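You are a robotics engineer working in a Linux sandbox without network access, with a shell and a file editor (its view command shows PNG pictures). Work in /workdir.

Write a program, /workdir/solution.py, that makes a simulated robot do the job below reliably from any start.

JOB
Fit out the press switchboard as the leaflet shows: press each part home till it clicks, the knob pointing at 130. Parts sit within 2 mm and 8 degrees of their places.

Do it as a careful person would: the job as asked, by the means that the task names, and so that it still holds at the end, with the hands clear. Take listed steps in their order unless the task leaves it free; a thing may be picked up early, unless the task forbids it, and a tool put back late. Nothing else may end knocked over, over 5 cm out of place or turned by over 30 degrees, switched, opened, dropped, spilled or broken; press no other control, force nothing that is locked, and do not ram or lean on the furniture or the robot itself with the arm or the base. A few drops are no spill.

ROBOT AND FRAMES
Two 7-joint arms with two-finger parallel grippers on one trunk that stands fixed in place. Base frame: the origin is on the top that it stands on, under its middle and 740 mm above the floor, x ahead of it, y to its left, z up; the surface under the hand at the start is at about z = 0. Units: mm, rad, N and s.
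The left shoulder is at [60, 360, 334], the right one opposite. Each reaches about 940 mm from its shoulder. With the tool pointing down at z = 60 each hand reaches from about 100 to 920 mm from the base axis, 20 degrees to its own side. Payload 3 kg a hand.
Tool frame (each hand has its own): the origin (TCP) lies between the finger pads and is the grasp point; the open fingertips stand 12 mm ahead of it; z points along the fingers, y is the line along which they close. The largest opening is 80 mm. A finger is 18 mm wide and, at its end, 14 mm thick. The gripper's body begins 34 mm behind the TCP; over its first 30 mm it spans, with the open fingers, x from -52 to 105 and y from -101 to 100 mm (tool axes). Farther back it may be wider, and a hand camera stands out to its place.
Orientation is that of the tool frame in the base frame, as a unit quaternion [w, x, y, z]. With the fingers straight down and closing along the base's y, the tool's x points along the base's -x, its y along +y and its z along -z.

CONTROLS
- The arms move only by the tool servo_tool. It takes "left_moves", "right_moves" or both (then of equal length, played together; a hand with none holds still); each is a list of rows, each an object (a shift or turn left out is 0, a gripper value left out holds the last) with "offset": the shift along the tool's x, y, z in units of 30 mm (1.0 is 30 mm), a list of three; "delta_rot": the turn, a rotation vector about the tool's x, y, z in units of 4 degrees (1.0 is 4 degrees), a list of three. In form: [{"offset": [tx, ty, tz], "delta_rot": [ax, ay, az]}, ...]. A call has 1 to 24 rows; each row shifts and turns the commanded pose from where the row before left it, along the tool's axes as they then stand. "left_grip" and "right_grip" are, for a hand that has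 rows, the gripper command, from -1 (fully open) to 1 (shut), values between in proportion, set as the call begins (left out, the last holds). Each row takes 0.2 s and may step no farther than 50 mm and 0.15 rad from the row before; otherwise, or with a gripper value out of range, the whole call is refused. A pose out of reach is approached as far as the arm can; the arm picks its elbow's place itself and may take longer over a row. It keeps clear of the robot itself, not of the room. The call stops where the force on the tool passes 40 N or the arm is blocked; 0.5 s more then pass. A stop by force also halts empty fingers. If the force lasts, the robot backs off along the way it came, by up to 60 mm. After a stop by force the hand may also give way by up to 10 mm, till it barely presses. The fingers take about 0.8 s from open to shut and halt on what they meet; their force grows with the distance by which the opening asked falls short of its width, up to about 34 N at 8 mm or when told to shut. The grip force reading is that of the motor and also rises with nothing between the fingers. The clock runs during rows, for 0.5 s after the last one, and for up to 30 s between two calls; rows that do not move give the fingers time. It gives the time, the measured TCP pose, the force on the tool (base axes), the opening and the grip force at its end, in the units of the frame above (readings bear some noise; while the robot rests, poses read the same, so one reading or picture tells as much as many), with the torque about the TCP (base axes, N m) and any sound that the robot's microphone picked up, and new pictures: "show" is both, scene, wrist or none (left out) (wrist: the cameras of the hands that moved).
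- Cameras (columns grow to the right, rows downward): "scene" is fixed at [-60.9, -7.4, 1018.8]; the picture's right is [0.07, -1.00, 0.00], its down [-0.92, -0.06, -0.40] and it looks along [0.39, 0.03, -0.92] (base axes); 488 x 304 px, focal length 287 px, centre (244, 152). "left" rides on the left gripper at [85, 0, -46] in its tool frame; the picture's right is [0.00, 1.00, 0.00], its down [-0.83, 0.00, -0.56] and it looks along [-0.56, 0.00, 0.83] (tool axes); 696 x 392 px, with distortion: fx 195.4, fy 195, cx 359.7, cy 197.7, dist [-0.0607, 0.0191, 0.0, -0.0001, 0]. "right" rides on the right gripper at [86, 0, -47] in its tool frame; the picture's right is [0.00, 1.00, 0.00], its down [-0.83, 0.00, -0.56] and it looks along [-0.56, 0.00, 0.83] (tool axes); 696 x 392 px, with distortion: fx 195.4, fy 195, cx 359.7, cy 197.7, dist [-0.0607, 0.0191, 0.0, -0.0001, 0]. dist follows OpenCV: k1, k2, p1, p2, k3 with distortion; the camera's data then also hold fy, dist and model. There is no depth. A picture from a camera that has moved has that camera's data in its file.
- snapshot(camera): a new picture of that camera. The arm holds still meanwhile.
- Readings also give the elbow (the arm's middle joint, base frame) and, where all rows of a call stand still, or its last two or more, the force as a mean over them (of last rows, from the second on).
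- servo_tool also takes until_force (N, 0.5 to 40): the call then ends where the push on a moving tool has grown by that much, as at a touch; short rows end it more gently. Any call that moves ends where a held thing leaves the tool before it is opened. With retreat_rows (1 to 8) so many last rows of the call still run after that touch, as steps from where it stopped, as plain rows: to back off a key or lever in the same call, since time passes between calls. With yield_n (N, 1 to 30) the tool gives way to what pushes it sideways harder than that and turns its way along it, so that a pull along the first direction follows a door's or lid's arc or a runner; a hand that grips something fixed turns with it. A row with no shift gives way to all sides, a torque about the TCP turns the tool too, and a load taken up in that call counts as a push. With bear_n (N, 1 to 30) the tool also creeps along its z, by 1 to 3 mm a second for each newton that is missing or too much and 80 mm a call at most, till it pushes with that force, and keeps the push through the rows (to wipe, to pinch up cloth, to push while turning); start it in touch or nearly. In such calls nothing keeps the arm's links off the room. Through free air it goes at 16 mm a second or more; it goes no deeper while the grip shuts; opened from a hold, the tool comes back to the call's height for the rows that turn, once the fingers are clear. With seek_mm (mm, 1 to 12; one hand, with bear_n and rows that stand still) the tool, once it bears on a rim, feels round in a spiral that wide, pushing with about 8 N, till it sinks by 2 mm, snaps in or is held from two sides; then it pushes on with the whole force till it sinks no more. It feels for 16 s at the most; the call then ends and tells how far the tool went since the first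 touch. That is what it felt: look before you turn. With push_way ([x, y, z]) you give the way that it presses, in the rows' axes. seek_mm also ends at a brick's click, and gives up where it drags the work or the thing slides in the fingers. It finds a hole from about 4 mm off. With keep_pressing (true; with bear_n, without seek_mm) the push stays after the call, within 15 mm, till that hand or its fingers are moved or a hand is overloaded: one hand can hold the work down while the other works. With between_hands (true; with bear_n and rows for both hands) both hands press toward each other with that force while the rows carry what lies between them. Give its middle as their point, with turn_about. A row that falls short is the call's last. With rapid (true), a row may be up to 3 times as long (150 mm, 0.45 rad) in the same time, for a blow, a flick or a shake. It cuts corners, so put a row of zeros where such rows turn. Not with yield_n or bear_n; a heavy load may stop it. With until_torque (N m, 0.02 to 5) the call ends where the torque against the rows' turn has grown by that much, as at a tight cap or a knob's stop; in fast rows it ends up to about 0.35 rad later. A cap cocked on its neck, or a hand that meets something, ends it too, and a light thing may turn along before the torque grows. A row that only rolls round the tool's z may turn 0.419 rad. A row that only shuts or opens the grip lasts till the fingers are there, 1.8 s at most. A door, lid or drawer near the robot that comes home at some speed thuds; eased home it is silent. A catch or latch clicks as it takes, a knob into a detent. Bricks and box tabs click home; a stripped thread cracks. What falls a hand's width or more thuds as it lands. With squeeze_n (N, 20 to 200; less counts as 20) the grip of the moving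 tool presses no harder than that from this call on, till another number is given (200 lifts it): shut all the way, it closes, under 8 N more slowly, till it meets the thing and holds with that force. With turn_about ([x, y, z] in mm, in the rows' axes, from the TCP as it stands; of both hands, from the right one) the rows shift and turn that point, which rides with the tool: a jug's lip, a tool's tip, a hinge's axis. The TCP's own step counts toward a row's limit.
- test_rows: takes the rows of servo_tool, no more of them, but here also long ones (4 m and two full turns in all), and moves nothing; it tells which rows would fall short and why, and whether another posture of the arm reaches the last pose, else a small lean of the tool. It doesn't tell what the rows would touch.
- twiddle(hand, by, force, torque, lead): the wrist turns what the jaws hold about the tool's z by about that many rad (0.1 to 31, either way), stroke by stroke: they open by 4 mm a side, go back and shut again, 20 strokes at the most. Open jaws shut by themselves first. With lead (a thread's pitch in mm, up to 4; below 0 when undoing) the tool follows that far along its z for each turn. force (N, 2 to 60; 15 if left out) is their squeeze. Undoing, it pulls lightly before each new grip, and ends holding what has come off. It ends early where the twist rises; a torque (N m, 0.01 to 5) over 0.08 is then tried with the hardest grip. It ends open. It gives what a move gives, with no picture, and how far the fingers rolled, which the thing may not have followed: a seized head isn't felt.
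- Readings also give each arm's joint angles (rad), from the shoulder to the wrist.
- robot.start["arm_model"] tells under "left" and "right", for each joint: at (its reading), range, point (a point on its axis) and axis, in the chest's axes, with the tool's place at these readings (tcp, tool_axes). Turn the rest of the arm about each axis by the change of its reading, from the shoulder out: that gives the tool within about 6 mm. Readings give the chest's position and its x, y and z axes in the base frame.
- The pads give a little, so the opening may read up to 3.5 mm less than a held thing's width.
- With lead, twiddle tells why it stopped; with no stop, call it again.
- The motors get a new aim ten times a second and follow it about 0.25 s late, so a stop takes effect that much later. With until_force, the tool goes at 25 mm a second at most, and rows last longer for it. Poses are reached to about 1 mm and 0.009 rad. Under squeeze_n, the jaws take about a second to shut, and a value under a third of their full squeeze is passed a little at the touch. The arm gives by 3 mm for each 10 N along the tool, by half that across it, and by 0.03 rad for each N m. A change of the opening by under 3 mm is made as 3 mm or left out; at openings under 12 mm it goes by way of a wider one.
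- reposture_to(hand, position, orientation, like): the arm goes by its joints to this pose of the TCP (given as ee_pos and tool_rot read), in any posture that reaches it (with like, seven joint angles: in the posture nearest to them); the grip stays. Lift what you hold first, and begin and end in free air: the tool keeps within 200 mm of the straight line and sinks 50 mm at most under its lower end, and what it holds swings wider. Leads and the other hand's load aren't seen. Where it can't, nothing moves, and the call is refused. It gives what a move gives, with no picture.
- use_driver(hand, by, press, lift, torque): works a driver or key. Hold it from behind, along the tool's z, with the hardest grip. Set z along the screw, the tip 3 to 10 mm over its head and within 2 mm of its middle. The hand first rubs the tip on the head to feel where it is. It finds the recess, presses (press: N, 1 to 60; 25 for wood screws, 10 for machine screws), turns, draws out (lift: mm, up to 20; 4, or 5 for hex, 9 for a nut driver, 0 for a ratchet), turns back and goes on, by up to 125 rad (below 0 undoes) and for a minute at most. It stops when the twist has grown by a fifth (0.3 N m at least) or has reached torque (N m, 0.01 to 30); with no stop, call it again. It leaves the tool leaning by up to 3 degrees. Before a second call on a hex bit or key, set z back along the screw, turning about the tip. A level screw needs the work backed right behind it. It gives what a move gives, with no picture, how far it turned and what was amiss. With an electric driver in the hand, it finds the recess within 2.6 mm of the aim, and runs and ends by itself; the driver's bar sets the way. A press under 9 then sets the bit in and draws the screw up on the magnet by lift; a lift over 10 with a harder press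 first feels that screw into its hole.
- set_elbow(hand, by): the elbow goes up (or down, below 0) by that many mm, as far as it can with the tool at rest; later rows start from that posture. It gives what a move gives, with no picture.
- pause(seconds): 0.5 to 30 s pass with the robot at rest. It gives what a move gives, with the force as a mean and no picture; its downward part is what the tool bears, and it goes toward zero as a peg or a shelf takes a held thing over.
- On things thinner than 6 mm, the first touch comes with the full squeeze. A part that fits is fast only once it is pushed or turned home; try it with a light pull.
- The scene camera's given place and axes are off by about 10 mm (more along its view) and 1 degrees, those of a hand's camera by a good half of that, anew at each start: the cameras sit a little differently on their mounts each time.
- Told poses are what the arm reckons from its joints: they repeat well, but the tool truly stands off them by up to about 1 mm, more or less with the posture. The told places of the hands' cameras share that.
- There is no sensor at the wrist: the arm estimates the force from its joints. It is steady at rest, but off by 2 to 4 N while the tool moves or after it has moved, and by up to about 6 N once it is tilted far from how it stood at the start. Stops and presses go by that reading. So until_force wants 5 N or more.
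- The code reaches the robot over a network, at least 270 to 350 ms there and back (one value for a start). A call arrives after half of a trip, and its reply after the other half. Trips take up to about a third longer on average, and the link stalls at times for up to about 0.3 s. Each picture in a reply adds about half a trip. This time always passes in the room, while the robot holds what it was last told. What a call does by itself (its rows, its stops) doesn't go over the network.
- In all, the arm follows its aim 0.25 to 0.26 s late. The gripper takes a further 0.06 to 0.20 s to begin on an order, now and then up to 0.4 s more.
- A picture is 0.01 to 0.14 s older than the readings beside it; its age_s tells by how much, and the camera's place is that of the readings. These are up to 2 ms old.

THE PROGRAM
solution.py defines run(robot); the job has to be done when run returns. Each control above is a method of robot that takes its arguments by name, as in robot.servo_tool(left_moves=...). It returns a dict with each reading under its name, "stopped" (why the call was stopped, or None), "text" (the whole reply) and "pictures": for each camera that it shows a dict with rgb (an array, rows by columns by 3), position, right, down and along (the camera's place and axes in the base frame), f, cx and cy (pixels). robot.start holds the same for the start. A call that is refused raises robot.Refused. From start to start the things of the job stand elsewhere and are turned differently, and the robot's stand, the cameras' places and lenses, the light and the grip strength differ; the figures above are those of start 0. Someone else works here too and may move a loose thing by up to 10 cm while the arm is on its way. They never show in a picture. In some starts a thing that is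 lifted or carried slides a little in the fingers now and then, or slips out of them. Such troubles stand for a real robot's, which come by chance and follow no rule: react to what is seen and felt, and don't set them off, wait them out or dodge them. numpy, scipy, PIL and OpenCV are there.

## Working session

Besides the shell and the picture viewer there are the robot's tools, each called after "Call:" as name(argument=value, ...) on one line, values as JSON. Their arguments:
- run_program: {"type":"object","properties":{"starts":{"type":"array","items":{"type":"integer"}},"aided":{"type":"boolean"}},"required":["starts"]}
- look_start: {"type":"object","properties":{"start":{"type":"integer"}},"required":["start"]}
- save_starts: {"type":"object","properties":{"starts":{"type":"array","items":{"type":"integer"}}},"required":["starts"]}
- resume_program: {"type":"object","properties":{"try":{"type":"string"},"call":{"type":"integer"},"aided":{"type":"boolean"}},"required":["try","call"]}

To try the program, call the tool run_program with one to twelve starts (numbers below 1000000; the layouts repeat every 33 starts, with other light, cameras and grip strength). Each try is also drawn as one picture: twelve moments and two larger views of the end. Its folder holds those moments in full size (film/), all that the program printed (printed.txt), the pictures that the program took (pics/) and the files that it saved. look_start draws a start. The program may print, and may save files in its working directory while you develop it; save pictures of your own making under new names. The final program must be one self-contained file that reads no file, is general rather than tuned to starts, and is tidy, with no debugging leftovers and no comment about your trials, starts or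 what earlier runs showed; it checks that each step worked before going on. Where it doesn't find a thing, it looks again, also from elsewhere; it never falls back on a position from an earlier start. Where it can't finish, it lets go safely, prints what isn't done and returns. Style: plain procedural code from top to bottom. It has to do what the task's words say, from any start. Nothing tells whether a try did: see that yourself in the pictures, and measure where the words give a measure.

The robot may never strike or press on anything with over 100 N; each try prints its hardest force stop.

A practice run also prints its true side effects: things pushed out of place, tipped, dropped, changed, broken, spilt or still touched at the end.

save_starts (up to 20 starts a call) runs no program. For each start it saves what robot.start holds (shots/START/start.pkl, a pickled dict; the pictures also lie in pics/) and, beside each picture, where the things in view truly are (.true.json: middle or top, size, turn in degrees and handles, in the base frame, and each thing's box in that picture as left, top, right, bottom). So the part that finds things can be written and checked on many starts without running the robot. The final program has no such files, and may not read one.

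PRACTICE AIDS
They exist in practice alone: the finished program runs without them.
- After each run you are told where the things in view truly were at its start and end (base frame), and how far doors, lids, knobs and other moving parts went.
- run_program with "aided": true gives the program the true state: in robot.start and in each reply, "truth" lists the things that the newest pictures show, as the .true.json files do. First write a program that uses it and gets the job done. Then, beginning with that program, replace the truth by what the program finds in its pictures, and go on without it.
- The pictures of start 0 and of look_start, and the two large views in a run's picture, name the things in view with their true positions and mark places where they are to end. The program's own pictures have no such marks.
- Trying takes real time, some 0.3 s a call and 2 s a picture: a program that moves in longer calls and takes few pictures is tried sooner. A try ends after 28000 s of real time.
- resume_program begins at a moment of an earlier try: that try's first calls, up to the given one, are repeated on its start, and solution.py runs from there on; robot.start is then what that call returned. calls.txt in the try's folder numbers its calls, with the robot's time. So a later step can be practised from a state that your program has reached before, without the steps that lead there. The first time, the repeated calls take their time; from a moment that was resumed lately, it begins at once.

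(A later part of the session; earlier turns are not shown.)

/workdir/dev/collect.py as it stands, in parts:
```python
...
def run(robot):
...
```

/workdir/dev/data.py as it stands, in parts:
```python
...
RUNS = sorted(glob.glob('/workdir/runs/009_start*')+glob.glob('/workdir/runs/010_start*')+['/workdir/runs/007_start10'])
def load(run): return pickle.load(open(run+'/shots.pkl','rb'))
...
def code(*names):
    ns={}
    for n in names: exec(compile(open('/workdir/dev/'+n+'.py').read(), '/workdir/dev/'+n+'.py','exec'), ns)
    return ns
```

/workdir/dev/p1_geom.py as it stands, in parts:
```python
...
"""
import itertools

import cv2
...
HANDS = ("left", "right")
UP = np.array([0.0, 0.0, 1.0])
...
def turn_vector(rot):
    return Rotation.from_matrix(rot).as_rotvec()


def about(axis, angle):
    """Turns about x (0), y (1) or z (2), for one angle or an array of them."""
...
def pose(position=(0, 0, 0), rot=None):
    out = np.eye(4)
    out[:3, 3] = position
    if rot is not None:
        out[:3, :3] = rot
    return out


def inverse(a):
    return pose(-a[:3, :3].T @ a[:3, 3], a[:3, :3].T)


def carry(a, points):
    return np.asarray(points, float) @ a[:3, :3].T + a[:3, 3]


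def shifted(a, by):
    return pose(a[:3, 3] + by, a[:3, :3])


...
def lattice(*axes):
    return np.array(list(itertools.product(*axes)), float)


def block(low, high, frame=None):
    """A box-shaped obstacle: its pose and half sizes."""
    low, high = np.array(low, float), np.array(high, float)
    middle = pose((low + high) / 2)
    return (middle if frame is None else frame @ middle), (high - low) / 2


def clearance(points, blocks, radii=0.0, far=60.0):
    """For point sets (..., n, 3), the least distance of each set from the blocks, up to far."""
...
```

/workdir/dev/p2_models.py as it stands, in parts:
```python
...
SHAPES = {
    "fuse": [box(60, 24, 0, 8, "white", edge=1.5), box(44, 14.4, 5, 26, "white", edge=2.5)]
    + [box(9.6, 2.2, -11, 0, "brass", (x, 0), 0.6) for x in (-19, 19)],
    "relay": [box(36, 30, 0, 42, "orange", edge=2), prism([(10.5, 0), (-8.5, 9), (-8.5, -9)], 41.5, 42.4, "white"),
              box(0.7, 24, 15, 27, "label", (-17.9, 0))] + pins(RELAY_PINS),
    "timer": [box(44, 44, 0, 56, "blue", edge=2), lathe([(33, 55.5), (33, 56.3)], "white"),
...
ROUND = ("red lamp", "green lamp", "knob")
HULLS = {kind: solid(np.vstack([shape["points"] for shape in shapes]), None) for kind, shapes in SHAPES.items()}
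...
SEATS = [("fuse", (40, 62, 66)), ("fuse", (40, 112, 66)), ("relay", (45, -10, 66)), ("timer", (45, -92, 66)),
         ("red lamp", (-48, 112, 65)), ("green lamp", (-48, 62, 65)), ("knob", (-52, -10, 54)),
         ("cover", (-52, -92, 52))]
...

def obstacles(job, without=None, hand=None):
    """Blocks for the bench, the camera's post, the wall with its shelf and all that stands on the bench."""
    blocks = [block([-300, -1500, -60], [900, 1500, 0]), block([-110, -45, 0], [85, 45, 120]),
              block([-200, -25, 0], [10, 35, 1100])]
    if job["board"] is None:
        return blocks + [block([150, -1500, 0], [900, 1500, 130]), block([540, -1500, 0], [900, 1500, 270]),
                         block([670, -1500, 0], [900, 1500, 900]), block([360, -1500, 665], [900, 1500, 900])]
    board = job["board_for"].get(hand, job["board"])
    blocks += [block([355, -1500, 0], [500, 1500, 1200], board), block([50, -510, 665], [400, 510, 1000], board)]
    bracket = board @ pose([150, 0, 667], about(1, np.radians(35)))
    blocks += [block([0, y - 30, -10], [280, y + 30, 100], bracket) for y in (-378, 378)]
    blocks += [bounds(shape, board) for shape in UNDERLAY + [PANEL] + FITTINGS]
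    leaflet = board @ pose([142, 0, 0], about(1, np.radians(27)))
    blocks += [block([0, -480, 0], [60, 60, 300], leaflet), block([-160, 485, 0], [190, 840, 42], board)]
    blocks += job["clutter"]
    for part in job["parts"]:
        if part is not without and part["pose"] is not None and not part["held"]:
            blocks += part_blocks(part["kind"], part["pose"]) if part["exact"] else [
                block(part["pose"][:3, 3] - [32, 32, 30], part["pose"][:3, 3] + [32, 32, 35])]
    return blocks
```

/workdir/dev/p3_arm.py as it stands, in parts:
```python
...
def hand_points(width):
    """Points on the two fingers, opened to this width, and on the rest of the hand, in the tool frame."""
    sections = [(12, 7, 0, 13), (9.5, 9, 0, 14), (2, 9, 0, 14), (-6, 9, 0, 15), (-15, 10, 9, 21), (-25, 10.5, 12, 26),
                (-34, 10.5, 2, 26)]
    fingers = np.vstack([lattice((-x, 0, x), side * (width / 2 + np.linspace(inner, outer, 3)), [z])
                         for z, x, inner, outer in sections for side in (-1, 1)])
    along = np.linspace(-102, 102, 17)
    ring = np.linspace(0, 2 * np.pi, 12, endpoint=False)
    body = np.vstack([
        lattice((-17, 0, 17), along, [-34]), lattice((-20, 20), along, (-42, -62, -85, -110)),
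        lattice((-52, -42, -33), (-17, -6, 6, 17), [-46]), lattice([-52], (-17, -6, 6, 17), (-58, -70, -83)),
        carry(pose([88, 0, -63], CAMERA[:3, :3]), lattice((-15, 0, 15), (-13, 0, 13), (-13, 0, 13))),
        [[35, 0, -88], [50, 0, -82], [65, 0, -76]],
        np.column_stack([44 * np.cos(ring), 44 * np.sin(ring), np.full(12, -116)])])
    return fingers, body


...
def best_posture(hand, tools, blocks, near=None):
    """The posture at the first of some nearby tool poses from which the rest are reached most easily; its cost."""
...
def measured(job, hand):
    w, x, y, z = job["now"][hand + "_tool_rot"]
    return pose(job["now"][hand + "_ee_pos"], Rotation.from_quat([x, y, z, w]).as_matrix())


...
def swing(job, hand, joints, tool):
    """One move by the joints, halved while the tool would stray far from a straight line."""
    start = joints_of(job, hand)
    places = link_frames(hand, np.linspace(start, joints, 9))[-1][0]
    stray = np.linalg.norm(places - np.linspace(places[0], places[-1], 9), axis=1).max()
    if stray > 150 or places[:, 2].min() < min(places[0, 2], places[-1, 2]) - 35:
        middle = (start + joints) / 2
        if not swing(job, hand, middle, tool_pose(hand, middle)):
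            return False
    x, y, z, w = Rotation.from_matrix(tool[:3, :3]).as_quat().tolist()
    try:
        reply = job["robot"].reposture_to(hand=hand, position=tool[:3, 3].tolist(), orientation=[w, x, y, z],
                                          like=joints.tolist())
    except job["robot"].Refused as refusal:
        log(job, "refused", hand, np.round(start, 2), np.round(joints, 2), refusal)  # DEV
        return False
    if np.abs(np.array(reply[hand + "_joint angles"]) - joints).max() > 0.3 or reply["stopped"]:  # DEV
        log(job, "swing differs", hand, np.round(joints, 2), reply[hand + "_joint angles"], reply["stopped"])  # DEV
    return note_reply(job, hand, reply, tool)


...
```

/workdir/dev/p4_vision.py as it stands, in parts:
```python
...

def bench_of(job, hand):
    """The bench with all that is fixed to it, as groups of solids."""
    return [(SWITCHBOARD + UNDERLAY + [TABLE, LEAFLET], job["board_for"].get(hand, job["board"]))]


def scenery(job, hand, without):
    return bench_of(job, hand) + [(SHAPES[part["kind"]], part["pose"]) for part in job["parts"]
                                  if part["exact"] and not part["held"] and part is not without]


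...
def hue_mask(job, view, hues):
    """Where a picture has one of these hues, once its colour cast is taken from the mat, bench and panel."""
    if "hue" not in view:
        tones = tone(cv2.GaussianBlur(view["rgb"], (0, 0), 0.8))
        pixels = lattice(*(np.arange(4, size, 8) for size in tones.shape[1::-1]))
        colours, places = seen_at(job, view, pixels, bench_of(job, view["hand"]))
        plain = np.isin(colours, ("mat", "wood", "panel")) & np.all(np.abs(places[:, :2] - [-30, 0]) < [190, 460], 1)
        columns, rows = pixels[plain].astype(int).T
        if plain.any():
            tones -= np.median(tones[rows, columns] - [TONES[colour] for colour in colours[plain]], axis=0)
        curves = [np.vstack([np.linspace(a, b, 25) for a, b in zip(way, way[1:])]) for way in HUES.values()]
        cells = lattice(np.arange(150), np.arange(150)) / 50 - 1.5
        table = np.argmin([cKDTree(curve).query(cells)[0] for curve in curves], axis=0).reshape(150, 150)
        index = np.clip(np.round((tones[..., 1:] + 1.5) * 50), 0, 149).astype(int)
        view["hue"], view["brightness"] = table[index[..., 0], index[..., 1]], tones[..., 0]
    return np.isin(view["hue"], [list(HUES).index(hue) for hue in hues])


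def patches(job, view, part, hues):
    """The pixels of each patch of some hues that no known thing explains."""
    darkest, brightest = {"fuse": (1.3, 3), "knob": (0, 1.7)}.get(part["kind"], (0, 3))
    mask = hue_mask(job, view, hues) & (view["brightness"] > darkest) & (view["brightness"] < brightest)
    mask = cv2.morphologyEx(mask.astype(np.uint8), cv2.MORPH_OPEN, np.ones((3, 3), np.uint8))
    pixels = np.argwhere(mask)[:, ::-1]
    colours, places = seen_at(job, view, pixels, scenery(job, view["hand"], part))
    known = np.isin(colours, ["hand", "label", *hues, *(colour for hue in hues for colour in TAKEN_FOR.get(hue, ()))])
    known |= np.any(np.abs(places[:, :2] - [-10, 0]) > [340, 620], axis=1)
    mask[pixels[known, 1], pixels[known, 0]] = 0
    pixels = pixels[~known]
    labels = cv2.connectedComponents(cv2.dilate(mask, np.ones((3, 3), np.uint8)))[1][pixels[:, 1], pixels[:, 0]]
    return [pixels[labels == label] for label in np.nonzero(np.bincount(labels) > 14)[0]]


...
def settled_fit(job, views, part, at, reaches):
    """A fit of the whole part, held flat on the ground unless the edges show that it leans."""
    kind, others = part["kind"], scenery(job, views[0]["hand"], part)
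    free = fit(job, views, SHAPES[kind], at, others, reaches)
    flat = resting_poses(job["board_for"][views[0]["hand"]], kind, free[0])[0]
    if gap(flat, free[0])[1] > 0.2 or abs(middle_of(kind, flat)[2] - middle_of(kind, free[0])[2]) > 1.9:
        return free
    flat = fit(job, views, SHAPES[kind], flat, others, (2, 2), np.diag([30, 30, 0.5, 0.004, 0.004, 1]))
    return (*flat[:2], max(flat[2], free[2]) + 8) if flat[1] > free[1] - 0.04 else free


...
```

```bash
cd /workdir && cat dev/collect.py dev/data.py dev/vt.py tmp/cal.py tmp/e.py tmp/g.py; ls runs; cat dev/mont.py
```

```text
def start_job(robot):
    job = {"robot": robot, "now": robot.start, "heard": [], "held": dict.fromkeys(HANDS), "board": None,
           "board_for": {}, "parts": [], "clutter": [], "aim": {}}
    for hand in HANDS:
        job["aim"][hand] = measured(job, hand)
    return job

SHOTS = []
def shoot(job, hand, tag):
    r = job["robot"].snapshot(camera=hand)
    SHOTS.append(dict(hand=hand, tag=tag, pic=r["pictures"][hand], tool=measured(job, hand), width=opening(job, hand), truth=r["truth"]))
    return r["truth"]

def look(job, hand, eye, target, tag):
    for cost, q, tool in viewpoints(job, hand, np.array(eye, float), target, obstacles(job))[:3]:
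        if travel(job, hand, q, tool):
            return shoot(job, hand, tag)
    log(job, "no view", hand, tag, eye)

def run(robot):
    job = start_job(robot)
    travel(job, "left", PARKED)
    truth = look(job, "right", [300, -220, 450], [365, -220, 0], "first")
    b = [t for t in truth if t["name"] in ("press switchboard", "electrical parts board")][0]["centre"]
    job["board"] = B = pose([b[0], b[1], 0])
    job["clutter"] = [block([110, 200, 0], [380, 470, 125], B)]
    things = {}
    def add(truth):
        for t in truth or []:
            if any(k in t["name"] for k in ("fuse", "relay", "timer", "lamp", "knob", "cover")):
                things[tuple(t["centre"])] = t
        job["parts"] = [dict(kind=t["name"], pose=pose(c), exact=False, held=False) for c, t in things.items()]
    add(truth)
    for hand, s in (("right", -1), ("left", 1)):
        views = [([-40, 250 * s, 300], [-20, 220 * s, 0]), ([0, 130 * s, 220], [20, 10 * s, 60]), ([-110, 0, 220], [10, 0, 60]),
                 ([90, 20 * s, 230], [20, 20, 60]), ([0, -120 * s, 230], [20, 0, 60])]
        for i, (eye, target) in enumerate(views):
            add(look(job, hand, carry(B, eye), carry(B, target), "survey" if i == 0 else "calib"))
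        for c, t in list(things.items()):
            c = np.array(c)
            best = "left" if c[1] > 0 or (c[1] > -250 and c[0] < 250) else "right"
            if best != hand:
                continue
            ways = []
            blocks = obstacles(job)
            for a in np.arange(8) * np.pi / 4:
                eye = c + 160 * np.array([np.cos(a) * 0.57, np.sin(a) * 0.57, 0.82])
                w = viewpoints(job, hand, eye, c, blocks)
                if w:
                    ways.append((w[0][0], a, w[0][1], w[0][2]))
            taken = []
            for cost, a, q, tool in sorted(ways, key=lambda w: w[0]):
                if len(taken) < 3 and all(np.cos(a - t_) < 0.1 for t_ in taken) and travel(job, hand, q, tool):
                    taken.append(a); shoot(job, hand, (t["name"], tuple(c)))
            log(job, t["name"], c, hand, len(ways), np.round(np.degrees(taken)))
    pickle.dump(SHOTS, open("shots.pkl", "wb"))
import sys, pickle, glob, numpy as np, cv2, os
RUNS = sorted(glob.glob('/workdir/runs/009_start*')+glob.glob('/workdir/runs/010_start*')+['/workdir/runs/007_start10'])
def load(run): return pickle.load(open(run+'/shots.pkl','rb'))
def sheet(f, ims, cols):
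    H=max(i.shape[0] for i in ims);W=max(i.shape[1] for i in ims)
    ims=[cv2.copyMakeBorder(np.ascontiguousarray(i),0,H-i.shape[0],0,W-i.shape[1],0) for i in ims]
    while len(ims)%cols: ims.append(ims[0]*0)
    cv2.imwrite(f,np.vstack([np.hstack(ims[i:i+cols]) for i in range(0,len(ims),cols)])[:,:,::-1])
def code(*names):
    ns={}
    for n in names: exec(compile(open('/workdir/dev/'+n+'.py').read(), '/workdir/dev/'+n+'.py','exec'), ns)
    return ns
import sys; sys.path.insert(0,'/workdir/dev')
from data import *
import time
np.set_printoptions(precision=2,suppress=True,linewidth=170)
globals().update(NS:=code('p1_geom','devtools','p2_models','p3_arm','p4_vision'))
def views_of(run):
    out=[]
    for s in load(run):
        v=make_view(s['hand'],s['pic'],s['tool'],s['width']); v['tag']=s['tag']; v['truth']=s['truth']; out.append(v)
    return out
def blank(): return dict(mount={h:pose() for h in HANDS},board=None,board_for={},parts=[],clutter=[],now={'time':0},held=dict.fromkeys(HANDS))
def overlay(job,view,shapes,frame,others,half=None,sc=2,reach=2,at=None,text=''):
    cam=camera_of(job,view); e=outline(view,cam,shapes,frame,others,2.5)
    im=(255*(view['rgb']/255)**0.75).astype(np.uint8); o=np.zeros(2)
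    if half:
        c=np.round(project(view,cam,frame[:3,3] if at is None else at)); o=c-half
        im=cv2.getRectSubPix(im,(2*half+1,2*half+1),(float(c[0]),float(c[1])))
    im=cv2.resize(im,None,fx=sc,fy=sc,interpolation=cv2.INTER_CUBIC)
    if len(e['points']):
        off,cl=find_edges(view,e,reach)
        for p,a,b in zip(e['pixels'],off,cl):
            q=np.round((p-o+.5)*sc-.5).astype(int)
            cv2.circle(im,(int(q[0]),int(q[1])),0 if sc<3 else 1,(0,255,255) if abs(a)<0.7 and b>.25 else (255,0,255),-1)
    cv2.putText(im,text,(2,12),0,0.42,(255,255,0),1)
    return im
def tweak_rows(job,view,shapes,frame,others,acc,slip=np.zeros(3)):
    """accumulate per-solid affine corrections: dx,dy,size x,size y,z0,z1"""
    cam=shifted(camera_of(job,view),slip); e=outline(view,cam,shapes,frame,others,2)
    if not len(e['points']): return
    off,cl=find_edges(view,e,3)
    slope=((project(view,cam,e['points'][:,None]+.1*np.eye(3))-e['pixels'][:,None])*e['normals'][:,None]).sum(2)/.1@frame[:3,:3]
    P=carry(inverse(frame),e['points'])
    for k,s in enumerate(shapes):
        m=(e['number']==k)&(cl>.2)
        lo,hi=s['points'].min(0),s['points'].max(0); u=(P[m]-lo)/(hi-lo); g=slope[m]
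        acc.setdefault(k,[]).append(np.column_stack([g[:,0],g[:,1],g[:,0]*(u[:,0]-.5),g[:,1]*(u[:,1]-.5),g[:,2]*(1-u[:,2]),g[:,2]*u[:,2],off[m],cl[m]]))
def tweak_report(shapes,acc):
    for k,s in enumerate(shapes):
        A=np.vstack(acc[k]); lo,hi=s['points'].min(0),s['points'].max(0)
        if len(A)<20: continue
        J=A[:,:6].copy(); flat=hi[2]-lo[2]<1.1
        if flat: J[:,5]+=J[:,4]; J[:,4]=0
        x=np.zeros(6)
        for tol in (2,1.5,1,.7,.5,.5,.5):
            w=A[:,7]/(1+((A[:,6]-J@x)/tol)**2)**2; x=np.linalg.solve(J.T@(J*w[:,None])+np.eye(6)*.5,J.T@(w*A[:,6]))
        print('%2d %-6s n=%5d at'%(k,s['colour'],len(A)),(lo+hi)[:2]/2+x[:2],'size',(hi-lo)[:2]+x[2:4],'z',np.array([lo[2],hi[2]])+x[4:],'  d',x,'mad %.2f'%np.median(abs(A[:,6]-J@x)))
KIND={'fuse carrier':'fuse','heater relay':'relay','press timer':'timer','red pilot lamp':'red lamp','green pilot lamp':'green lamp','heat knob':'knob','terminal cover':'cover'}
import sys; sys.path.insert(0,'/workdir/dev')
from vt import *
CAL={}
for run in RUNS:
    V=views_of(run); job=blank(); t=time.time()
    B,m=spot_board(job,V[0]); t1=time.time()-t
    tr=[t for t in V[0]['truth'] if t['name'] in('press switchboard','electrical parts board')][0]['centre']
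    print(run[-9:],'spot %.2f'%m,B[:2,3]-tr[:2],np.degrees(turn_vector(B[:3,:3])[2]).round(),'%.1fs'%t1)
    for h in ('right','left'):
        vs=[v for v in V if v['hand']==h and v['tag'] in('first','survey','calib')]
        B0=B
        for n in range(1,len(vs)+1):
            B,share,ev=fit(job,vs[:n],SWITCHBOARD,B,[(UNDERLAY+[TABLE],B)],(12,8,5,3) if n<len(vs) else (8,5,3,2,2),prior=pose(B0[:3,3]*[1,1,0],about(2,turn_vector(B0[:3,:3])[2])),spread=np.diag([20,20,3,.003,.003,.1]),calibrate=True)
        m=job['mount'][h]; job['board_for'][h]=B
        print('   ',h,len(vs),'share %.2f'%share,'B',B[:3,3]-[*tr[:2],0],np.degrees(turn_vector(B[:3,:3])),'mount',m[:3,3],np.degrees(turn_vector(m[:3,:3])),'%.1fs'%(time.time()-t))
    job['board']=job['board_for']['right']
    CAL[run]=job
pickle.dump(CAL,open('/workdir/tmp/cal.pkl','wb'))
import sys; sys.path.insert(0,'/workdir/dev')
from vt import *
from multiprocessing import Pool
CAL=pickle.load(open('/workdir/tmp/cal.pkl','rb'))
def one(run):
    job=CAL[run]; V=views_of(run); groups={}; out=[]
    for v in V:
        if isinstance(v['tag'],tuple): groups.setdefault(v['tag'],[]).append(v)
    for (n,c),vs in groups.items():
        if len(sys.argv)>1 and not any(k in n for k in sys.argv[1].split(',')): continue
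        tr=[[t for t in v['truth'] if t['name']==n and np.linalg.norm(np.array(t['centre'])-c)<3] for v in vs]
        if not all(tr) or len(vs)<2: continue
        part=dict(kind=KIND[n],pose=None,exact=False,held=False); t=time.time()
        at,share=pose_from_views(job,vs,part,np.array(c)+np.random.default_rng(1).normal(0,4,3))
        if at is None: print(run[-7:],n,'none'); continue
        d=middle_of(KIND[n],at)-c; tilt=np.degrees(np.arccos(at[2,2]))
        bad=np.abs(d).max()>2.5 or abs(tilt-tr[0][0]['tilt'])>3
        out.append((run,(n,c),at,share,d,tilt-tr[0][0]['tilt'],job['dev'],time.time()-t,bad))
    return out
if __name__=='__main__':
    R=sum(Pool(2).map(one,RUNS),[]); pickle.dump(R,open('/workdir/tmp/fits.pkl','wb'))
    for k in KIND:
        r=[x for x in R if x[1][0]==k]
        if not r: continue
        g=[x for x in r if not x[8]]
        print(k,len(r),'bad',len(r)-len(g),'share',np.percentile([x[3] for x in g],[0,50,100]),'d rms',np.sqrt(np.mean([x[4]**2 for x in g],0)),'tilt rms %.2f'%np.sqrt(np.mean([x[5]**2 for x in g])),'t %.1f'%np.mean([x[7] for x in r]),'margins',sorted(x[6][0]-x[6][1] for x in g if len(x[6])>1))
        for x in r:
            if x[8]: print('    BAD',x[0][-7:],np.array(x[1][1]),'share %.2f'%x[3],x[4],'%.1f'%x[5],x[6])
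import sys; sys.path.insert(0,'/workdir/dev')
from vt import *
from multiprocessing import Pool
CAL=pickle.load(open('/workdir/tmp/cal.pkl','rb'))
def one(run):
    job=CAL[run]; V=[v for v in views_of(run) if not isinstance(v['tag'],tuple)]; out=run[-7:]; t=time.time()
    tr={}; job['dev_areas']=[]
    for v in V:
        for x in v['truth']:
            if x['name'] in KIND: tr.setdefault(KIND[x['name']],set()).add(tuple(x['centre']))
    for k in SHAPES:
        S=sightings(job,V,dict(kind=k)); out+=' |%s'%k[:3]
        for w,p in S[:3 if k=='fuse' else 2]:
            d=min(np.linalg.norm(p[:2]-np.array(c[:2])) for c in tr[k])
            out+=' %.2f:%s'%(w,'ok%d'%d if d<25 else ','.join(map(str,carry(inverse(job['board']),p)[:2].round().astype(int))))
    return out+' %.1fs'%(time.time()-t),[a for a in job['dev_areas'] if a[2]>150 and min(np.linalg.norm(a[1][:2]-np.array(c[:2])) for c in tr[a[0]])<20]
if __name__=='__main__':
    A=[]
    for o,a in Pool(2).map(one,RUNS): print(o); A+=a
    for k in SHAPES: print(k,np.percentile([a[2:] for a in A if a[0]==k],[10,50,90],axis=0).T.round(2).tolist())
002_start1
004_start0
005_start0
006_start0
007_start10
008_start23
009_start21
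009_start5
009_start6
010_start16
010_start17
010_start19
010_start2
010_start22
010_start29
010_start32
010_start9
import sys,cv2,numpy as np
# usage: mont.py out cols scale rot files...
out,cols,sc,rot=sys.argv[1],int(sys.argv[2]),float(sys.argv[3]),int(sys.argv[4])
ims=[]
for f in sys.argv[5:]:
    c=None
    if '@' in f: f,c=f.split('@'); c=[int(x) for x in c.split(',')]
    im=cv2.imread(f)
    if c: im=im[c[1]:c[3],c[0]:c[2]]
    if rot: im=im[::-1,::-1]
    im=cv2.resize(im,None,fx=sc,fy=sc,interpolation=cv2.INTER_CUBIC)
    cv2.putText(im,f.split('/')[-1][:-4],(3,14),0,0.45,(0,255,255),1)
    ims.append(im)
H=max(i.shape[0] for i in ims);W=max(i.shape[1] for i in ims)
ims=[cv2.copyMakeBorder(i,0,H-i.shape[0],0,W-i.shape[1],0) for i in ims]
while len(ims)%cols: ims.append(ims[0]*0)
cv2.imwrite(out,np.vstack([np.hstack(ims[i:i+cols]) for i in range(0,len(ims),cols)]))
```

View /workdir/start0/pics/000_scene.png

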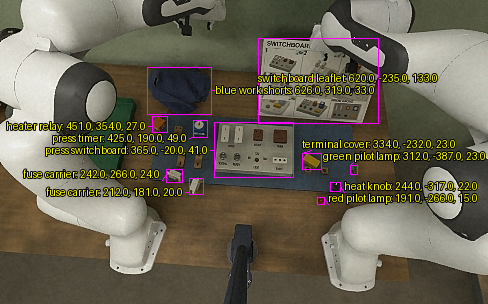

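```bash
cd /workdir && export OMP_NUM_THREADS=1 OPENBLAS_NUM_THREADS=1 && python - <<'E'
import sys; sys.path.insert(0,'dev')
from vt import *
CAL=pickle.load(open('tmp/cal.pkl','rb'))
for r,j in CAL.items():
    a,b=j['board_for']['left'],j['board_for']['right']
    print(r[-8:],b[:3,3],a[:3,3]-b[:3,3],np.degrees(turn_vector(a[:3,:3])),np.degrees(turn_vector(b[:3,:3])))
R=pickle.load(open('tmp/fits.pkl','rb')); print(len(R))
E
cat shots/3/pics/*scene*.true.json | head -c 1500; ls shots/3/pics
```

```text
_start10 [ 365.89 -469.72    0.76] [-1.82 -0.66 -1.15] [-0.    0.13  0.04] [0.01 0.1  0.12]
_start21 [ 365.76 -369.      1.69] [-0.79 -2.13 -1.49] [-0.02 -0.03  0.06] [-0.01  0.07  0.2 ]
9_start5 [ 315.29 -420.27    0.65] [-1.79  0.81 -1.36] [ 0.07  0.15 -0.02] [0.05 0.13 0.07]
9_start6 [364.86  80.26   0.34] [-0.44 -0.47  0.08] [ 0.03  0.25 -0.01] [-0.06  0.1  -0.11]
_start16 [ 366.09 -419.79    0.97] [-1.63  0.25 -1.17] [-0.   -0.09 -0.11] [ 0.07 -0.06  0.13]
_start17 [365.03 -20.86   0.31] [-0.76  1.38  0.02] [-0.07  0.16  0.09] [-0.08  0.08 -0.1 ]
_start19 [364.33  79.69   0.64] [ 1.08  1.26 -0.99] [0.02 0.09 0.07] [-0.06  0.    0.05]
0_start2 [ 366.02 -470.1     0.83] [-1.99 -0.23 -0.56] [-0.04  0.1   0.03] [-0.03  0.01  0.07]
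_start22 [ 364.6  -370.32    0.73] [-0.24  1.58 -1.33] [ 0.16 -0.05 -0.19] [ 0.05  0.07 -0.12]
_start29 [365.18  80.61   1.03] [-0.23 -1.4  -1.13] [0.04 0.09 0.06] [ 0.04  0.03 -0.  ]
_start32 [ 316.13 -419.73    1.01] [-1.81 -0.9  -0.5 ] [-0.02  0.11  0.04] [0.07 0.04 0.07]
0_start9 [363.63  80.21   0.7 ] [ 2.24  0.08 -1.14] [0.06 0.08 0.1 ] [ 0.01 -0.01  0.08]
91
{"time_s": 0.0, "things": [{"name": "fuse carrier", "centre": [270.0, 416.0, 24.0], "size": [24.0, 60.0, 37.0], "yaw": -119.0, "tilt": 106, "foot_top_z": [7.0, 40.0], "box": [222, 254, 249, 284]}, {"name": "fuse carrier", "centre": [249.0, 276.0, 24.0], "size": [24.0, 60.0, 37.0], "yaw": 162.0, "tilt": 106, "foot_top_z": [7.0, 40.0], "box": [262, 214, 287, 237]}, {"name": "heater relay", "centre": [475.0, 403.0, 27.0], "size": [30.0, 36.0, 53.0], "yaw": 100.0, "tilt": 90, "foot_top_z": [12.0, 42.0], "box": [148, 211, 173, 237]}, {"name": "press timer", "centre": [402.0, 420.0, 34.0], "size": [44.0, 44.0, 67.0], "yaw": 92.0, "tilt": 90, "foot_top_z": [12.0, 56.0], "box": [168, 224, 193, 260]}, {"name": "red pilot lamp", "centre": [285.0, -288.0, 23.0], "size": [22.0, 22.0, 29.0], "yaw": -28.0, "tilt": 94, "foot_top_z": [10.0, 36.0], "box": [332, 108, 340, 115]}, {"name": "green pilot lamp", "centre": [230.0, -342.0, 11.0], "size": [22.0, 22.0, 29.0], "yaw": -117.0, "tilt": 94, "foot_top_z": [-6.0, 27.0], "box": [351, 108, 360, 115]}, {"name": "heat knob", "centre": [311.0, -151.0, 22.0], "size": [32.0, 32.0, 20.0], "yaw": 16.0, "tilt": 0, "foot_top_z": [12.0, 32.0], "box": [309, 124, 320, 133]}, {"name": "terminal cover", "centre": [444.0, -133.0, 23.0], "size": [59.0, 29.0, 22.0], "yaw": 136.0, "tilt": 0, "foot_top_z": [12.0, 34.0], "box": [267, 113, 282, 128]}, {"name": "switchboard leaflet", "centre": [621.0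, -82.0, 133.0], "size": [420.0, 193.0, 265.0], "yaw": -90.0, "tilt000_left.json
000_left.png
000_left.true.json
000_right.json
000_right.png
000_right.true.json
000_scene.json
000_scene.png
000_scene.true.json
```

```bash
cd /workdir && python - <<'E'
import re
p='dev/p2_models.py'; s=open(p).read()
s=s.replace('def obstacles(job, without=None, hand=None):','def obstacles(job, without=None):')
s=s.replace('    board = job["board_for"].get(hand, job["board"])\n','    board = job["board"]\n')
open(p,'w').write(s)
p='dev/p4_vision.py'; s=open(p).read()
s=s.replace('def bench_of(job, hand):','def bench_of(job):').replace('job["board_for"].get(hand, job["board"])','job["board"]')
s=s.replace('def scenery(job, hand, without):\n    return bench_of(job, hand)','def scenery(job, without):\n    return bench_of(job)')
s=s.replace('bench_of(job, view["hand"])','bench_of(job)').replace('scenery(job, view["hand"], part)','scenery(job, part)')
s=s.replace('scenery(job, views[0]["hand"], part)','scenery(job, part)').replace('job["board_for"][views[0]["hand"]]','job["board"]')
open(p,'w').write(s)
p='dev/p1_geom.py'; s=open(p).read()
s=s.replace('import itertools\n','import functools\nimport itertools\n')
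open(p,'w').write(s)
p='dev/p3_arm.py'; s=open(p).read()
s=s.replace('lattice((-17, 0, 17), along, [-34]), lattice((-20, 20), along, (-42, -62, -85, -110)),','lattice((-17, 0, 17), along, [-34]), lattice((-20, 20), along, (-42, -58, -75, -92, -110)),')
s=s.replace('''    return pose(job["now"][hand + "_ee_pos"], Rotation''','''    return pose(job["now"][hand + "_ee_pos"] + job["shift"][hand], Rotation''')
s=s.replace('''        reply = job["robot"].reposture_to(hand=hand, position=tool[:3, 3].tolist(), orientation=[w, x, y, z],
                                          like=joints.tolist())''','''        reply = job["robot"].reposture_to(hand=hand, position=(tool[:3, 3] - job["shift"][hand]).tolist(),
                                          orientation=[w, x, y, z], like=joints.tolist())''')
open(p,'w').write(s)
E
grep -n board_for dev/p*.py
cat > dev/p5_plan.py <<'E'


# ---------------------------------------------------------------- choosing grips

# The pairs of faces to take a part by: the axis along which the jaws close, the width there, the faces' half
# breadth, foot and top, and how low the pads may come on them.
GRIPS = {"fuse": [(0, 44, 6.5, 8, 25, 9), (0, 60, 11, 0.5, 7.5, -99), (1, 14.4, 20, 8, 25, 9), (1, 24, 28, 0.5, 7.5, -99)],
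         "relay": [(0, 36, 13, 2, 40, -99), (1, 30, 16, 2, 40, -99)],
         "timer": [(0, 44, 20, 2, 54, -99), (1, 44, 20, 2, 54, -99)],
         "red lamp": [(1, 21.5, 4, 0, 14, -99)], "green lamp": [(1, 21.5, 4, 0, 14, -99)],
         "knob": [(1, 32, 4, 0, 16, -99)], "cover": [(0, 29, 29, 0, 22, -99), (1, 59, 14, 0, 22, -99)]}
LIFT, HOVER = 85.0, 50.0


@functools.cache
def grasp_table(kind):
    """All ways to hold a part: the tool's poses in the part's frame, their costs, grips and leans."""
    cells = lattice(np.arange(-8.5, 9), np.arange(-8.5, 9))
    tools, costs, grips, leans = [], [], [], []
    for grip, (axis, _, half, foot, top, lowest) in enumerate(GRIPS[kind]):
        closing, across = np.eye(3)[axis], np.eye(3)[1 - axis]
        centres = lattice(np.linspace(-1, 1, 9) * (half + 3 if half < 12 else half - 4), np.linspace(foot - 2, top + 2, 13))
        for lean, roll in itertools.product(np.radians(np.arange(-180, 180, 4)), (1, -1)):
            ahead = np.sin(lean) * across - np.cos(lean) * UP
            rot = np.column_stack([np.cross(roll * closing, ahead), roll * closing, ahead])
            spots = centres[:, None] + cells @ about(2, lean)[:2, :2].T
            touch = (np.abs(spots[..., 0]) < half) & (spots[..., 1] > foot) & (spots[..., 1] < top)
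            area = np.maximum(touch.sum(1), 1)
            off_centre = np.abs((spots[..., 0] * touch).sum(1) / area)
            off_weight = np.abs((spots[..., 1] * touch).sum(1) / area - SHAPES[kind][0]["middle"][2])
            places = centres[:, :1] * across + centres[:, 1:] * UP - 3 * ahead
            behind = places @ ahead - (HULLS[kind]["points"] @ ahead).min()
            good = (area > 60) & (behind < 28) & (spots[..., 1].min(1) > lowest + 0.5)
            tools += [pose(place, rot) for place in places[good]]
            costs += list((110 / area + off_centre / 6 + off_weight / 30)[good])
            grips += [grip] * good.sum()
            leans += [len(set(leans[-1:])) and leans[-1] + 1] * good.sum()
    return np.array(tools), np.array(costs), np.array(grips), np.array(leans)


def grasps_for(kind, at):
    """The ways to hold a part that lies so; a round one is taken where the jaws can close on the level."""
    tools, costs, grips, leans = grasp_table(kind)
    if kind not in ROUND:
        return tools, costs, grips, leans
    spins = np.arange(12) * np.pi / 12 if abs(at[2, 2]) > 0.7 else [np.arctan2(at[2, 1], at[2, 0])]
    return (np.vstack([pose(rot=about(2, spin)) @ tools for spin in spins]), np.tile(costs, len(spins)),
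            np.tile(grips, len(spins)), np.concatenate([leans + 1000 * k for k in range(len(spins))]))


def jaw_widths(kind, grip, seated):
    """The width of a grip, and the opening in which the jaws come and go."""
    axis, width = GRIPS[kind][grip][:2]
    return width, width + 8 if seated else np.ptp(HULLS[kind]["points"][:, axis]) + 11


def tightness(kind, tools, grips, blocks, seated):
    """How little room the hand has at each of some tool poses; infinite where it might touch something."""
    costs = np.full(len(tools), np.inf)
    possible = (tools[:, 2, 2] < -0.15) & (np.abs(tools[:, 2, 1]) < 0.55)
    for grip in np.unique(grips[possible]):
        which = np.nonzero(possible & (grips == grip))[0]
        (shut, body), (spread, _) = (hand_points(width) for width in jaw_widths(kind, grip, seated))
        cost = np.zeros(len(which))
        for points, least, enough in ((shut[::9], 1.3, 0), (body[-60:], 4, 0), (np.vstack([shut, spread]), 1.3, 4), (body, 4, 14)):
            if len(which):
                placed = points @ tools[which, :3, :3].transpose(0, 2, 1) + tools[which, None, :3, 3]
                room = clearance(placed, blocks, far=max(least + 1, enough))
                cost += np.maximum(0, (enough - room) / (enough - least)) ** 2 * (enough > 0)
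                which, cost = which[room > least], cost[room > least]
        costs[which] = cost
    return costs


def best_transfer(job, part, source, targets, seated, worst=np.inf):
    """The easiest way for one hand to take a part from one pose to any of some others; None if there is none."""
    kind, blocks = part["kind"], obstacles(job, part)
    tools, costs, grips, leans = grasps_for(kind, source)
    upright = np.max([-(target[2, :3] @ tools[:, :3, 2].T) for target in targets], axis=0)
    costs = np.where(upright > 0.15, costs, np.inf)
    some = np.isfinite(costs)
    costs[some] += tightness(kind, source @ tools[some], grips[some], blocks, False)
    tools, costs, grips, leans = (column[np.isfinite(costs)] for column in (tools, costs, grips, leans))
    options = []
    for target in targets:
        placed = target @ tools
        total = costs + tightness(kind, placed, grips, blocks, seated) + (1 + placed[:, 2, 2]) * (3 if seated else 1)
        order = np.argsort(total)[:np.isfinite(total).sum()]
        options += [(total[k], k, target) for k in order[np.unique(leans[order] * 4 + grips[order], return_index=True)[1]]]
    best, picks = None, {}
    for cost, k, target in sorted(options, key=lambda option: option[0]):
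        for hand in HANDS:
            if cost >= worst:
                break
            if (hand, leans[k]) not in picks:
                tool = source @ tools[k]
                picks[hand, leans[k]] = best_posture(hand, [shifted(tool, LIFT * UP), tool], blocks)[1] / 2
            if cost + picks[hand, leans[k]] < worst:
                tool = target @ tools[k]
                total = cost + picks[hand, leans[k]] + best_posture(hand, [shifted(tool, HOVER * UP), tool], blocks)[1] / 2
                if total < worst:
                    worst, best = total, {"hand": hand, "grasp": tools[k], "grip": grips[k], "target": target,
                                          "seated": seated, "cost": total}
    return best


def seat_poses(job, part):
    spins = np.arange(24) * np.pi / 12 if "lamp" in part["kind"] else (0, np.pi) if part["kind"] in ("fuse", "cover") else (0,)
    return [job["board"] @ pose(part["seat"], about(2, spin)) for spin in spins]
E
cat > tmp/p.py <<'E'
import sys; sys.path.insert(0,'/workdir/dev')
from data import *
import time
np.set_printoptions(precision=2,suppress=True,linewidth=170)
globals().update(NS:=code('p1_geom','devtools','p2_models','p3_arm','p4_vision','p5_plan'))
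from multiprocessing import Pool
KIND={'fuse carrier':'fuse','heater relay':'relay','press timer':'timer','red pilot lamp':'red lamp','green pilot lamp':'green lamp','heat knob':'knob','terminal cover':'cover'}
CAL=pickle.load(open('/workdir/tmp/cal.pkl','rb')); R=pickle.load(open('/workdir/tmp/fits.pkl','rb'))
def scene(run):
    job=CAL[run]; job['clutter']=[block([130,200,0],[380,470,125],job['board'])]
    found=[(KIND[r[1][0]],r[2]) for r in R if r[0]==run]; job['parts']=[]
    for kind,seat in SEATS:
        m=[k for k,f in enumerate(found) if f[0]==kind]
        job['parts'].append(dict(kind=kind,seat=np.array(seat,float),pose=found.pop(m[0])[1] if m else None,exact=True,held=False))
    return job
def describe(job,part,at,w):
    a=at@w['grasp']; b=w['target']@w['grasp']
    f=lambda t:'%s%2.0f'%('c' if t[2,0]<0 else 'b',np.degrees(np.arccos(-t[2,2])))
    return '%-5s g%d %.1f pick %s put %s az %4.0f'%(w['hand'],w['grip'],w['cost'],f(a),f(b),np.degrees(np.arctan2(-b[1,2],-b[0,2])))
def one(run):
    job=scene(run); out=[]
    for part in job['parts']:
        if part['pose'] is not None:
            t=time.time(); w=best_transfer(job,part,part['pose'],seat_poses(job,part),True)
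            out.append((part['kind'],'%-8s %-10s %s down %s %.1fs  %s'%(run[-8:],part['kind'],carry(inverse(job['board']),part['pose'][:3,3])[:2].round(),-part['pose'][2,:3].round(1),time.time()-t,describe(job,part,part['pose'],w) if w else 'NONE')))
        part['pose']=seat_poses(job,part)[0]
    return out
if __name__=='__main__':
    for k in SHAPES:
        t=time.time(); print(k,len(grasp_table(k)[0]),'%.1f'%(time.time()-t))
    for k,l in sorted(sum(Pool(2).map(one,RUNS),[]),key=lambda x:x[0]): print(l)
E
export OMP_NUM_THREADS=1 OPENBLAS_NUM_THREADS=1; time python tmp/p.py
```

```text
fuse 38378 0.5
relay 28928 0.3
timer 19632 0.3
red lamp 16868 0.1
green lamp 16868 0.1
knob 17196 0.1
cover 34808 0.3
_start10 cover      [ -18. -263.] down [-0.  0. -1.] 1.0s  right g1 1.6 pick b20 put b20 az -180
_start21 cover      [ -30. -233.] down [-0. -0. -1.] 0.4s  right g1 4.4 pick b20 put b20 az -180
9_start5 cover      [  10. -260.] down [ 0.  0. -1.] 1.4s  right g1 0.9 pick c12 put c12 az -180
9_start6 cover      [  39. -191.] down [ 0. -0. -1.] 0.6s  right g1 1.4 pick b28 put b28 az  180
_start17 cover      [  74. -227.] down [ 0. -0. -1.] 0.8s  left  g1 0.8 pick b 4 put b 4 az    1
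_start19 cover      [  12. -204.] down [-0. -0. -1.] 0.7s  right g1 0.5 pick b 0 put b 0 az   89
0_start2 cover      [  34. -278.] down [-0. -0. -1.] 1.3s  right g1 0.8 pick b 0 put b 0 az   72
_start22 cover      [  65. -276.] down [ 0.  0. -1.] 1.2s  right g1 1.0 pick b12 put b12 az -180
_start29 cover      [  93. -236.] down [ 0.  0. -1.] 0.5s  NONE
_start32 cover      [ -16. -211.] down [-0.  0. -1.] 0.8s  right g1 1.3 pick c12 put c12 az -180
0_start9 cover      [  22. -237.] down [-0. -0. -1.] 1.0s  left  g1 0.5 pick b 0 put c 0 az -151
_start10 fuse       [ 54. 200.] down [ 0. -0. -1.] 0.5s  right g0 1.4 pick b 8 put b 8 az  -89
_start10 fuse       [-161.  -67.] down [-0.  0.  1.] 0.0s  NONE
_start21 fuse       [-115.  289.] down [-0.  -1.   0.3] 0.1s  right g0 6.7 pick c38 put b68 az   90
9_start5 fuse       [ 63. 387.] down [ 0.4 -0.9  0.3] 0.0s  NONE
9_start5 fuse       [-131.  328.] down [-0.  -1.   0.3] 0.0s  NONE
9_start6 fuse       [-166.  163.] down [-0.  -1.   0.1] 0.1s  NONE
9_start6 fuse       [-103.  297.] down [ 0.  -1.   0.3] 0.1s  NONE
_start16 fuse       [ 53. 347.] down [-0.  -1.   0.3] 0.0s  NONE
_start16 fuse       [-133.  255.] down [ 0.  -1.   0.3] 0.1s  right g0 4.8 pick b58 put c48 az   90
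_start17 fuse       [-112.  313.] down [ 0.  -1.   0.3] 0.1s  NONE
_start17 fuse       [-20. 247.] down [ 0.  -1.   0.3] 0.0s  NONE
_start19 fuse       [-161.  182.] down [-0.  0.  1.] 0.0s  NONE
_start19 fuse       [ 72. 329.] down [ 0.  -1.   0.3] 0.0s  NONE
0_start2 fuse       [-56. 329.] down [ 0.  -1.   0.3] 0.1s  left  g0 4.5 pick b42 put c64 az   90
0_start2 fuse       [-165.  198.] down [ 0.  -0.9 -0.3] 0.2s  left  g0 3.6 pick b30 put c40 az   90
_start22 fuse       [-99. 343.] down [ 0.  -1.   0.3] 0.1s  right g0 6.2 pick b38 put c68 az   90
_start22 fuse       [ 93. 391.] down [-0.  -1.   0.3] 0.0s  NONE
_start29 fuse       [105. 221.] down [-0.  -1.   0.3] 0.0s  NONE
_start29 fuse       [-159.  193.] down [ 0.  -0.7 -0.7] 0.3s  right g0 1.9 pick b31 put c12 az  -90
_start32 fuse       [ 21. 412.] down [ 0.  -0.7 -0.7] 0.2s  right g0 3.5 pick b 8 put b52 az   90
_start32 fuse       [-82. 315.] down [-0.  -1.   0.3] 0.0s  NONE
0_start9 fuse       [-158.   44.] down [-0.3 -0.9  0.2] 0.1s  NONE
0_start9 fuse       [-143.  169.] down [ 0.  -1.   0.3] 0.0s  NONE
_start10 green lamp [-102. -191.] down [ 1.  -0.   0.1] 0.1s  NONE
_start21 green lamp [-105. -209.] down [0.9 0.4 0.1] 0.1s  NONE
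9_start6 green lamp [-122. -296.] down [0.9 0.4 0.1] 0.7s  left  g0 4.4 pick b50 put c44 az  174
_start16 green lamp [ -49. -313.] down [ 0.8 -0.5  0.1] 0.3s  right g0 4.6 pick b46 put c48 az  117
_start17 green lamp [ -55. -301.] down [1.  0.2 0.1] 0.3s  right g0 4.0 pick b46 put c48 az -156
_start19 green lamp [-136. -229.] down [1.  0.1 0.1] 0.3s  left  g0 4.4 pick b34 put c60 az -147
0_start2 green lamp [ -90. -267.] down [1.  0.1 0.1] 0.4s  right g0 4.4 pick b38 put c56 az -145
_start22 green lamp [-169. -254.] down [ 1.  -0.2  0.1] 0.0s  NONE
_start29 green lamp [-127. -212.] down [0.8 0.5 0.1] 0.3s  left  g0 5.0 pick c14 put b80 az -177
_start32 green lamp [ -99. -291.] down [0.9 0.4 0.1] 0.5s  right g0 4.1 pick b58 put c36 az   53
0_start9 green lamp [ -55. -299.] down [0.4 0.9 0.1] 0.5s  right g0 4.1 pick b42 put c52 az -146
_start10 knob       [ -53. -410.] down [-0.  0. -1.] 2.3s  right g0 1.7 pick c12 put c12 az -150
_start21 knob       [-182. -348.] down [ 0. -0.  1.] 0.0s  NONE
9_start5 knob       [-146. -352.] down [-0.2 -0.5 -0.8] 2.0s  right g0 3.7 pick b25 put c12 az  105
9_start6 knob       [-122. -390.] down [ 0.9 -0.5  0. ] 0.1s  NONE
_start16 knob       [-152. -368.] down [ 0.2 -1.   0. ] 0.1s  NONE
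_start17 knob       [-102. -400.] down [ 0.  0. -1.] 1.6s  right g0 1.9 pick b12 put b12 az  164
_start19 knob       [-128. -369.] down [-0.  0. -1.] 5.3s  left  g0 1.6 pick b16 put b16 az  -45
0_start2 knob       [ -81. -374.] down [-0. -0. -1.] 4.9s  right g0 1.6 pick b16 put b16 az -165
_start22 knob       [-151. -347.] down [ 0.7 -0.7  0. ] 0.2s  NONE
_start29 knob       [-121. -279.] down [ 0.  0. -1.] 3.4s  left  g0 1.4 pick c 0 put b 0 az  -51
_start32 knob       [ -53. -363.] down [-0. -0. -1.] 4.7s  right g0 1.8 pick b 8 put b 8 az -164
0_start9 knob       [-113. -386.] down [-0.3  0.4 -0.9] 2.2s  right g0 2.4 pick c31 put c 0 az -151
_start10 red lamp   [-224. -392.] down [ 0.9 -0.3  0.1] 0.4s  right g0 3.4 pick b42 put c52 az   85
_start21 red lamp   [-135. -408.] down [-0.  0.  1.] 0.1s  NONE
9_start5 red lamp   [-113. -203.] down [1.  0.1 0.1] 0.4s  right g0 3.4 pick b50 put c44 az   79
9_start6 red lamp   [ -95. -175.] down [1.  0.1 0.1] 0.0s  NONE
_start16 red lamp   [-128. -248.] down [1.  0.3 0.1] 0.2s  right g0 3.9 pick c22 put b72 az   91
_start17 red lamp   [-170. -222.] down [1.  0.2 0.1] 0.0s  NONE
_start19 red lamp   [ -92. -389.] down [ 0.9 -0.1  0.4] 0.2s  right g0 5.8 pick b52 put c60 az -144
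0_start2 red lamp   [-203. -320.] down [1.  0.3 0.1] 0.4s  right g0 3.7 pick c26 put b68 az   90
_start22 red lamp   [-159. -189.] down [0.6 0.  0.8] 0.1s  NONE
_start29 red lamp   [-114. -421.] down [ 1.  -0.1  0.1] 0.4s  right g0 4.1 pick b34 put c60 az -142
_start32 red lamp   [-136. -160.] down [ 0.9 -0.3  0.1] 0.0s  NONE
0_start9 red lamp   [-215. -276.] down [1.  0.3 0.1] 0.3s  NONE
_start21 relay      [-149.  230.] down [0.2 1.  0.1] 0.1s  NONE
9_start5 relay      [-29. 186.] down [-0.  1.  0.] 0.0s  NONE
9_start6 relay      [ 59. 390.] down [0.3 1.  0.1] 0.1s  NONE
_start16 relay      [-147.  154.] down [-0.2  1.   0.2] 0.1s  NONE
_start19 relay      [ 49. 413.] down [ 0.2  1.  -0.2] 0.1s  left  g0 5.0 pick c14 put b72 az  -90
0_start2 relay      [ -5. 165.] down [-0.  1.  0.] 0.1s  right g0 3.3 pick b54 put c36 az  -90
_start22 relay      [ 78. 240.] down [0. 1. 0.] 0.0s  NONE
_start29 relay      [-148.   77.] down [0.3 0.9 0.1] 0.2s  left  g0 4.6 pick c38 put b64 az  -90
_start32 relay      [ -8. 178.] down [-0.  1.  0.] 0.0s  NONE
0_start9 relay      [-20. 387.] down [0. 1. 0.] 0.1s  left  g0 4.3 pick c26 put b64 az  -90
_start10 timer      [-178.   60.] down [-0.2  1.  -0.2] 0.2s  right g0 4.2 pick c23 put b60 az  -90
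_start21 timer      [-35. 360.] down [0. 1. 0.] 0.2s  right g0 1.9 pick b34 put c56 az  -90
9_start5 timer      [-114.  247.] down [0. 1. 0.] 0.2s  NONE
9_start6 timer      [  8. 240.] down [0. 1. 0.] 0.1s  left  g0 5.2 pick b38 put c52 az  -90
_start16 timer      [ 82. 180.] down [-0.  1.  0.] 0.0s  NONE
_start17 timer      [-12. 347.] down [0. 1. 0.] 0.2s  left  g0 2.4 pick b46 put c44 az  -90
_start19 timer      [-60. 341.] down [0. 1. 0.] 0.1s  left  g0 1.5 pick b58 put c32 az  -90
0_start2 timer      [ 90. 383.] down [0. 1. 0.] 0.1s  NONE
_start22 timer      [-153.    3.] down [0. 1. 0.] 0.1s  NONE
_start29 timer      [-10. 385.] down [0. 1. 0.] 0.2s  left  g0 2.3 pick b38 put c52 az  -90
_start32 timer      [-164.  256.] down [ 0.  1. -0.] 0.2s  right g0 2.6 pick b37 put c52 az  -90
0_start9 timer      [ 62. 210.] down [-0.  0. -1.] 0.5s  left  g1 1.0 pick b 4 put b 4 az   -0
real	0m29.577s
user	0m43.981s
sys	0m4.801s
```

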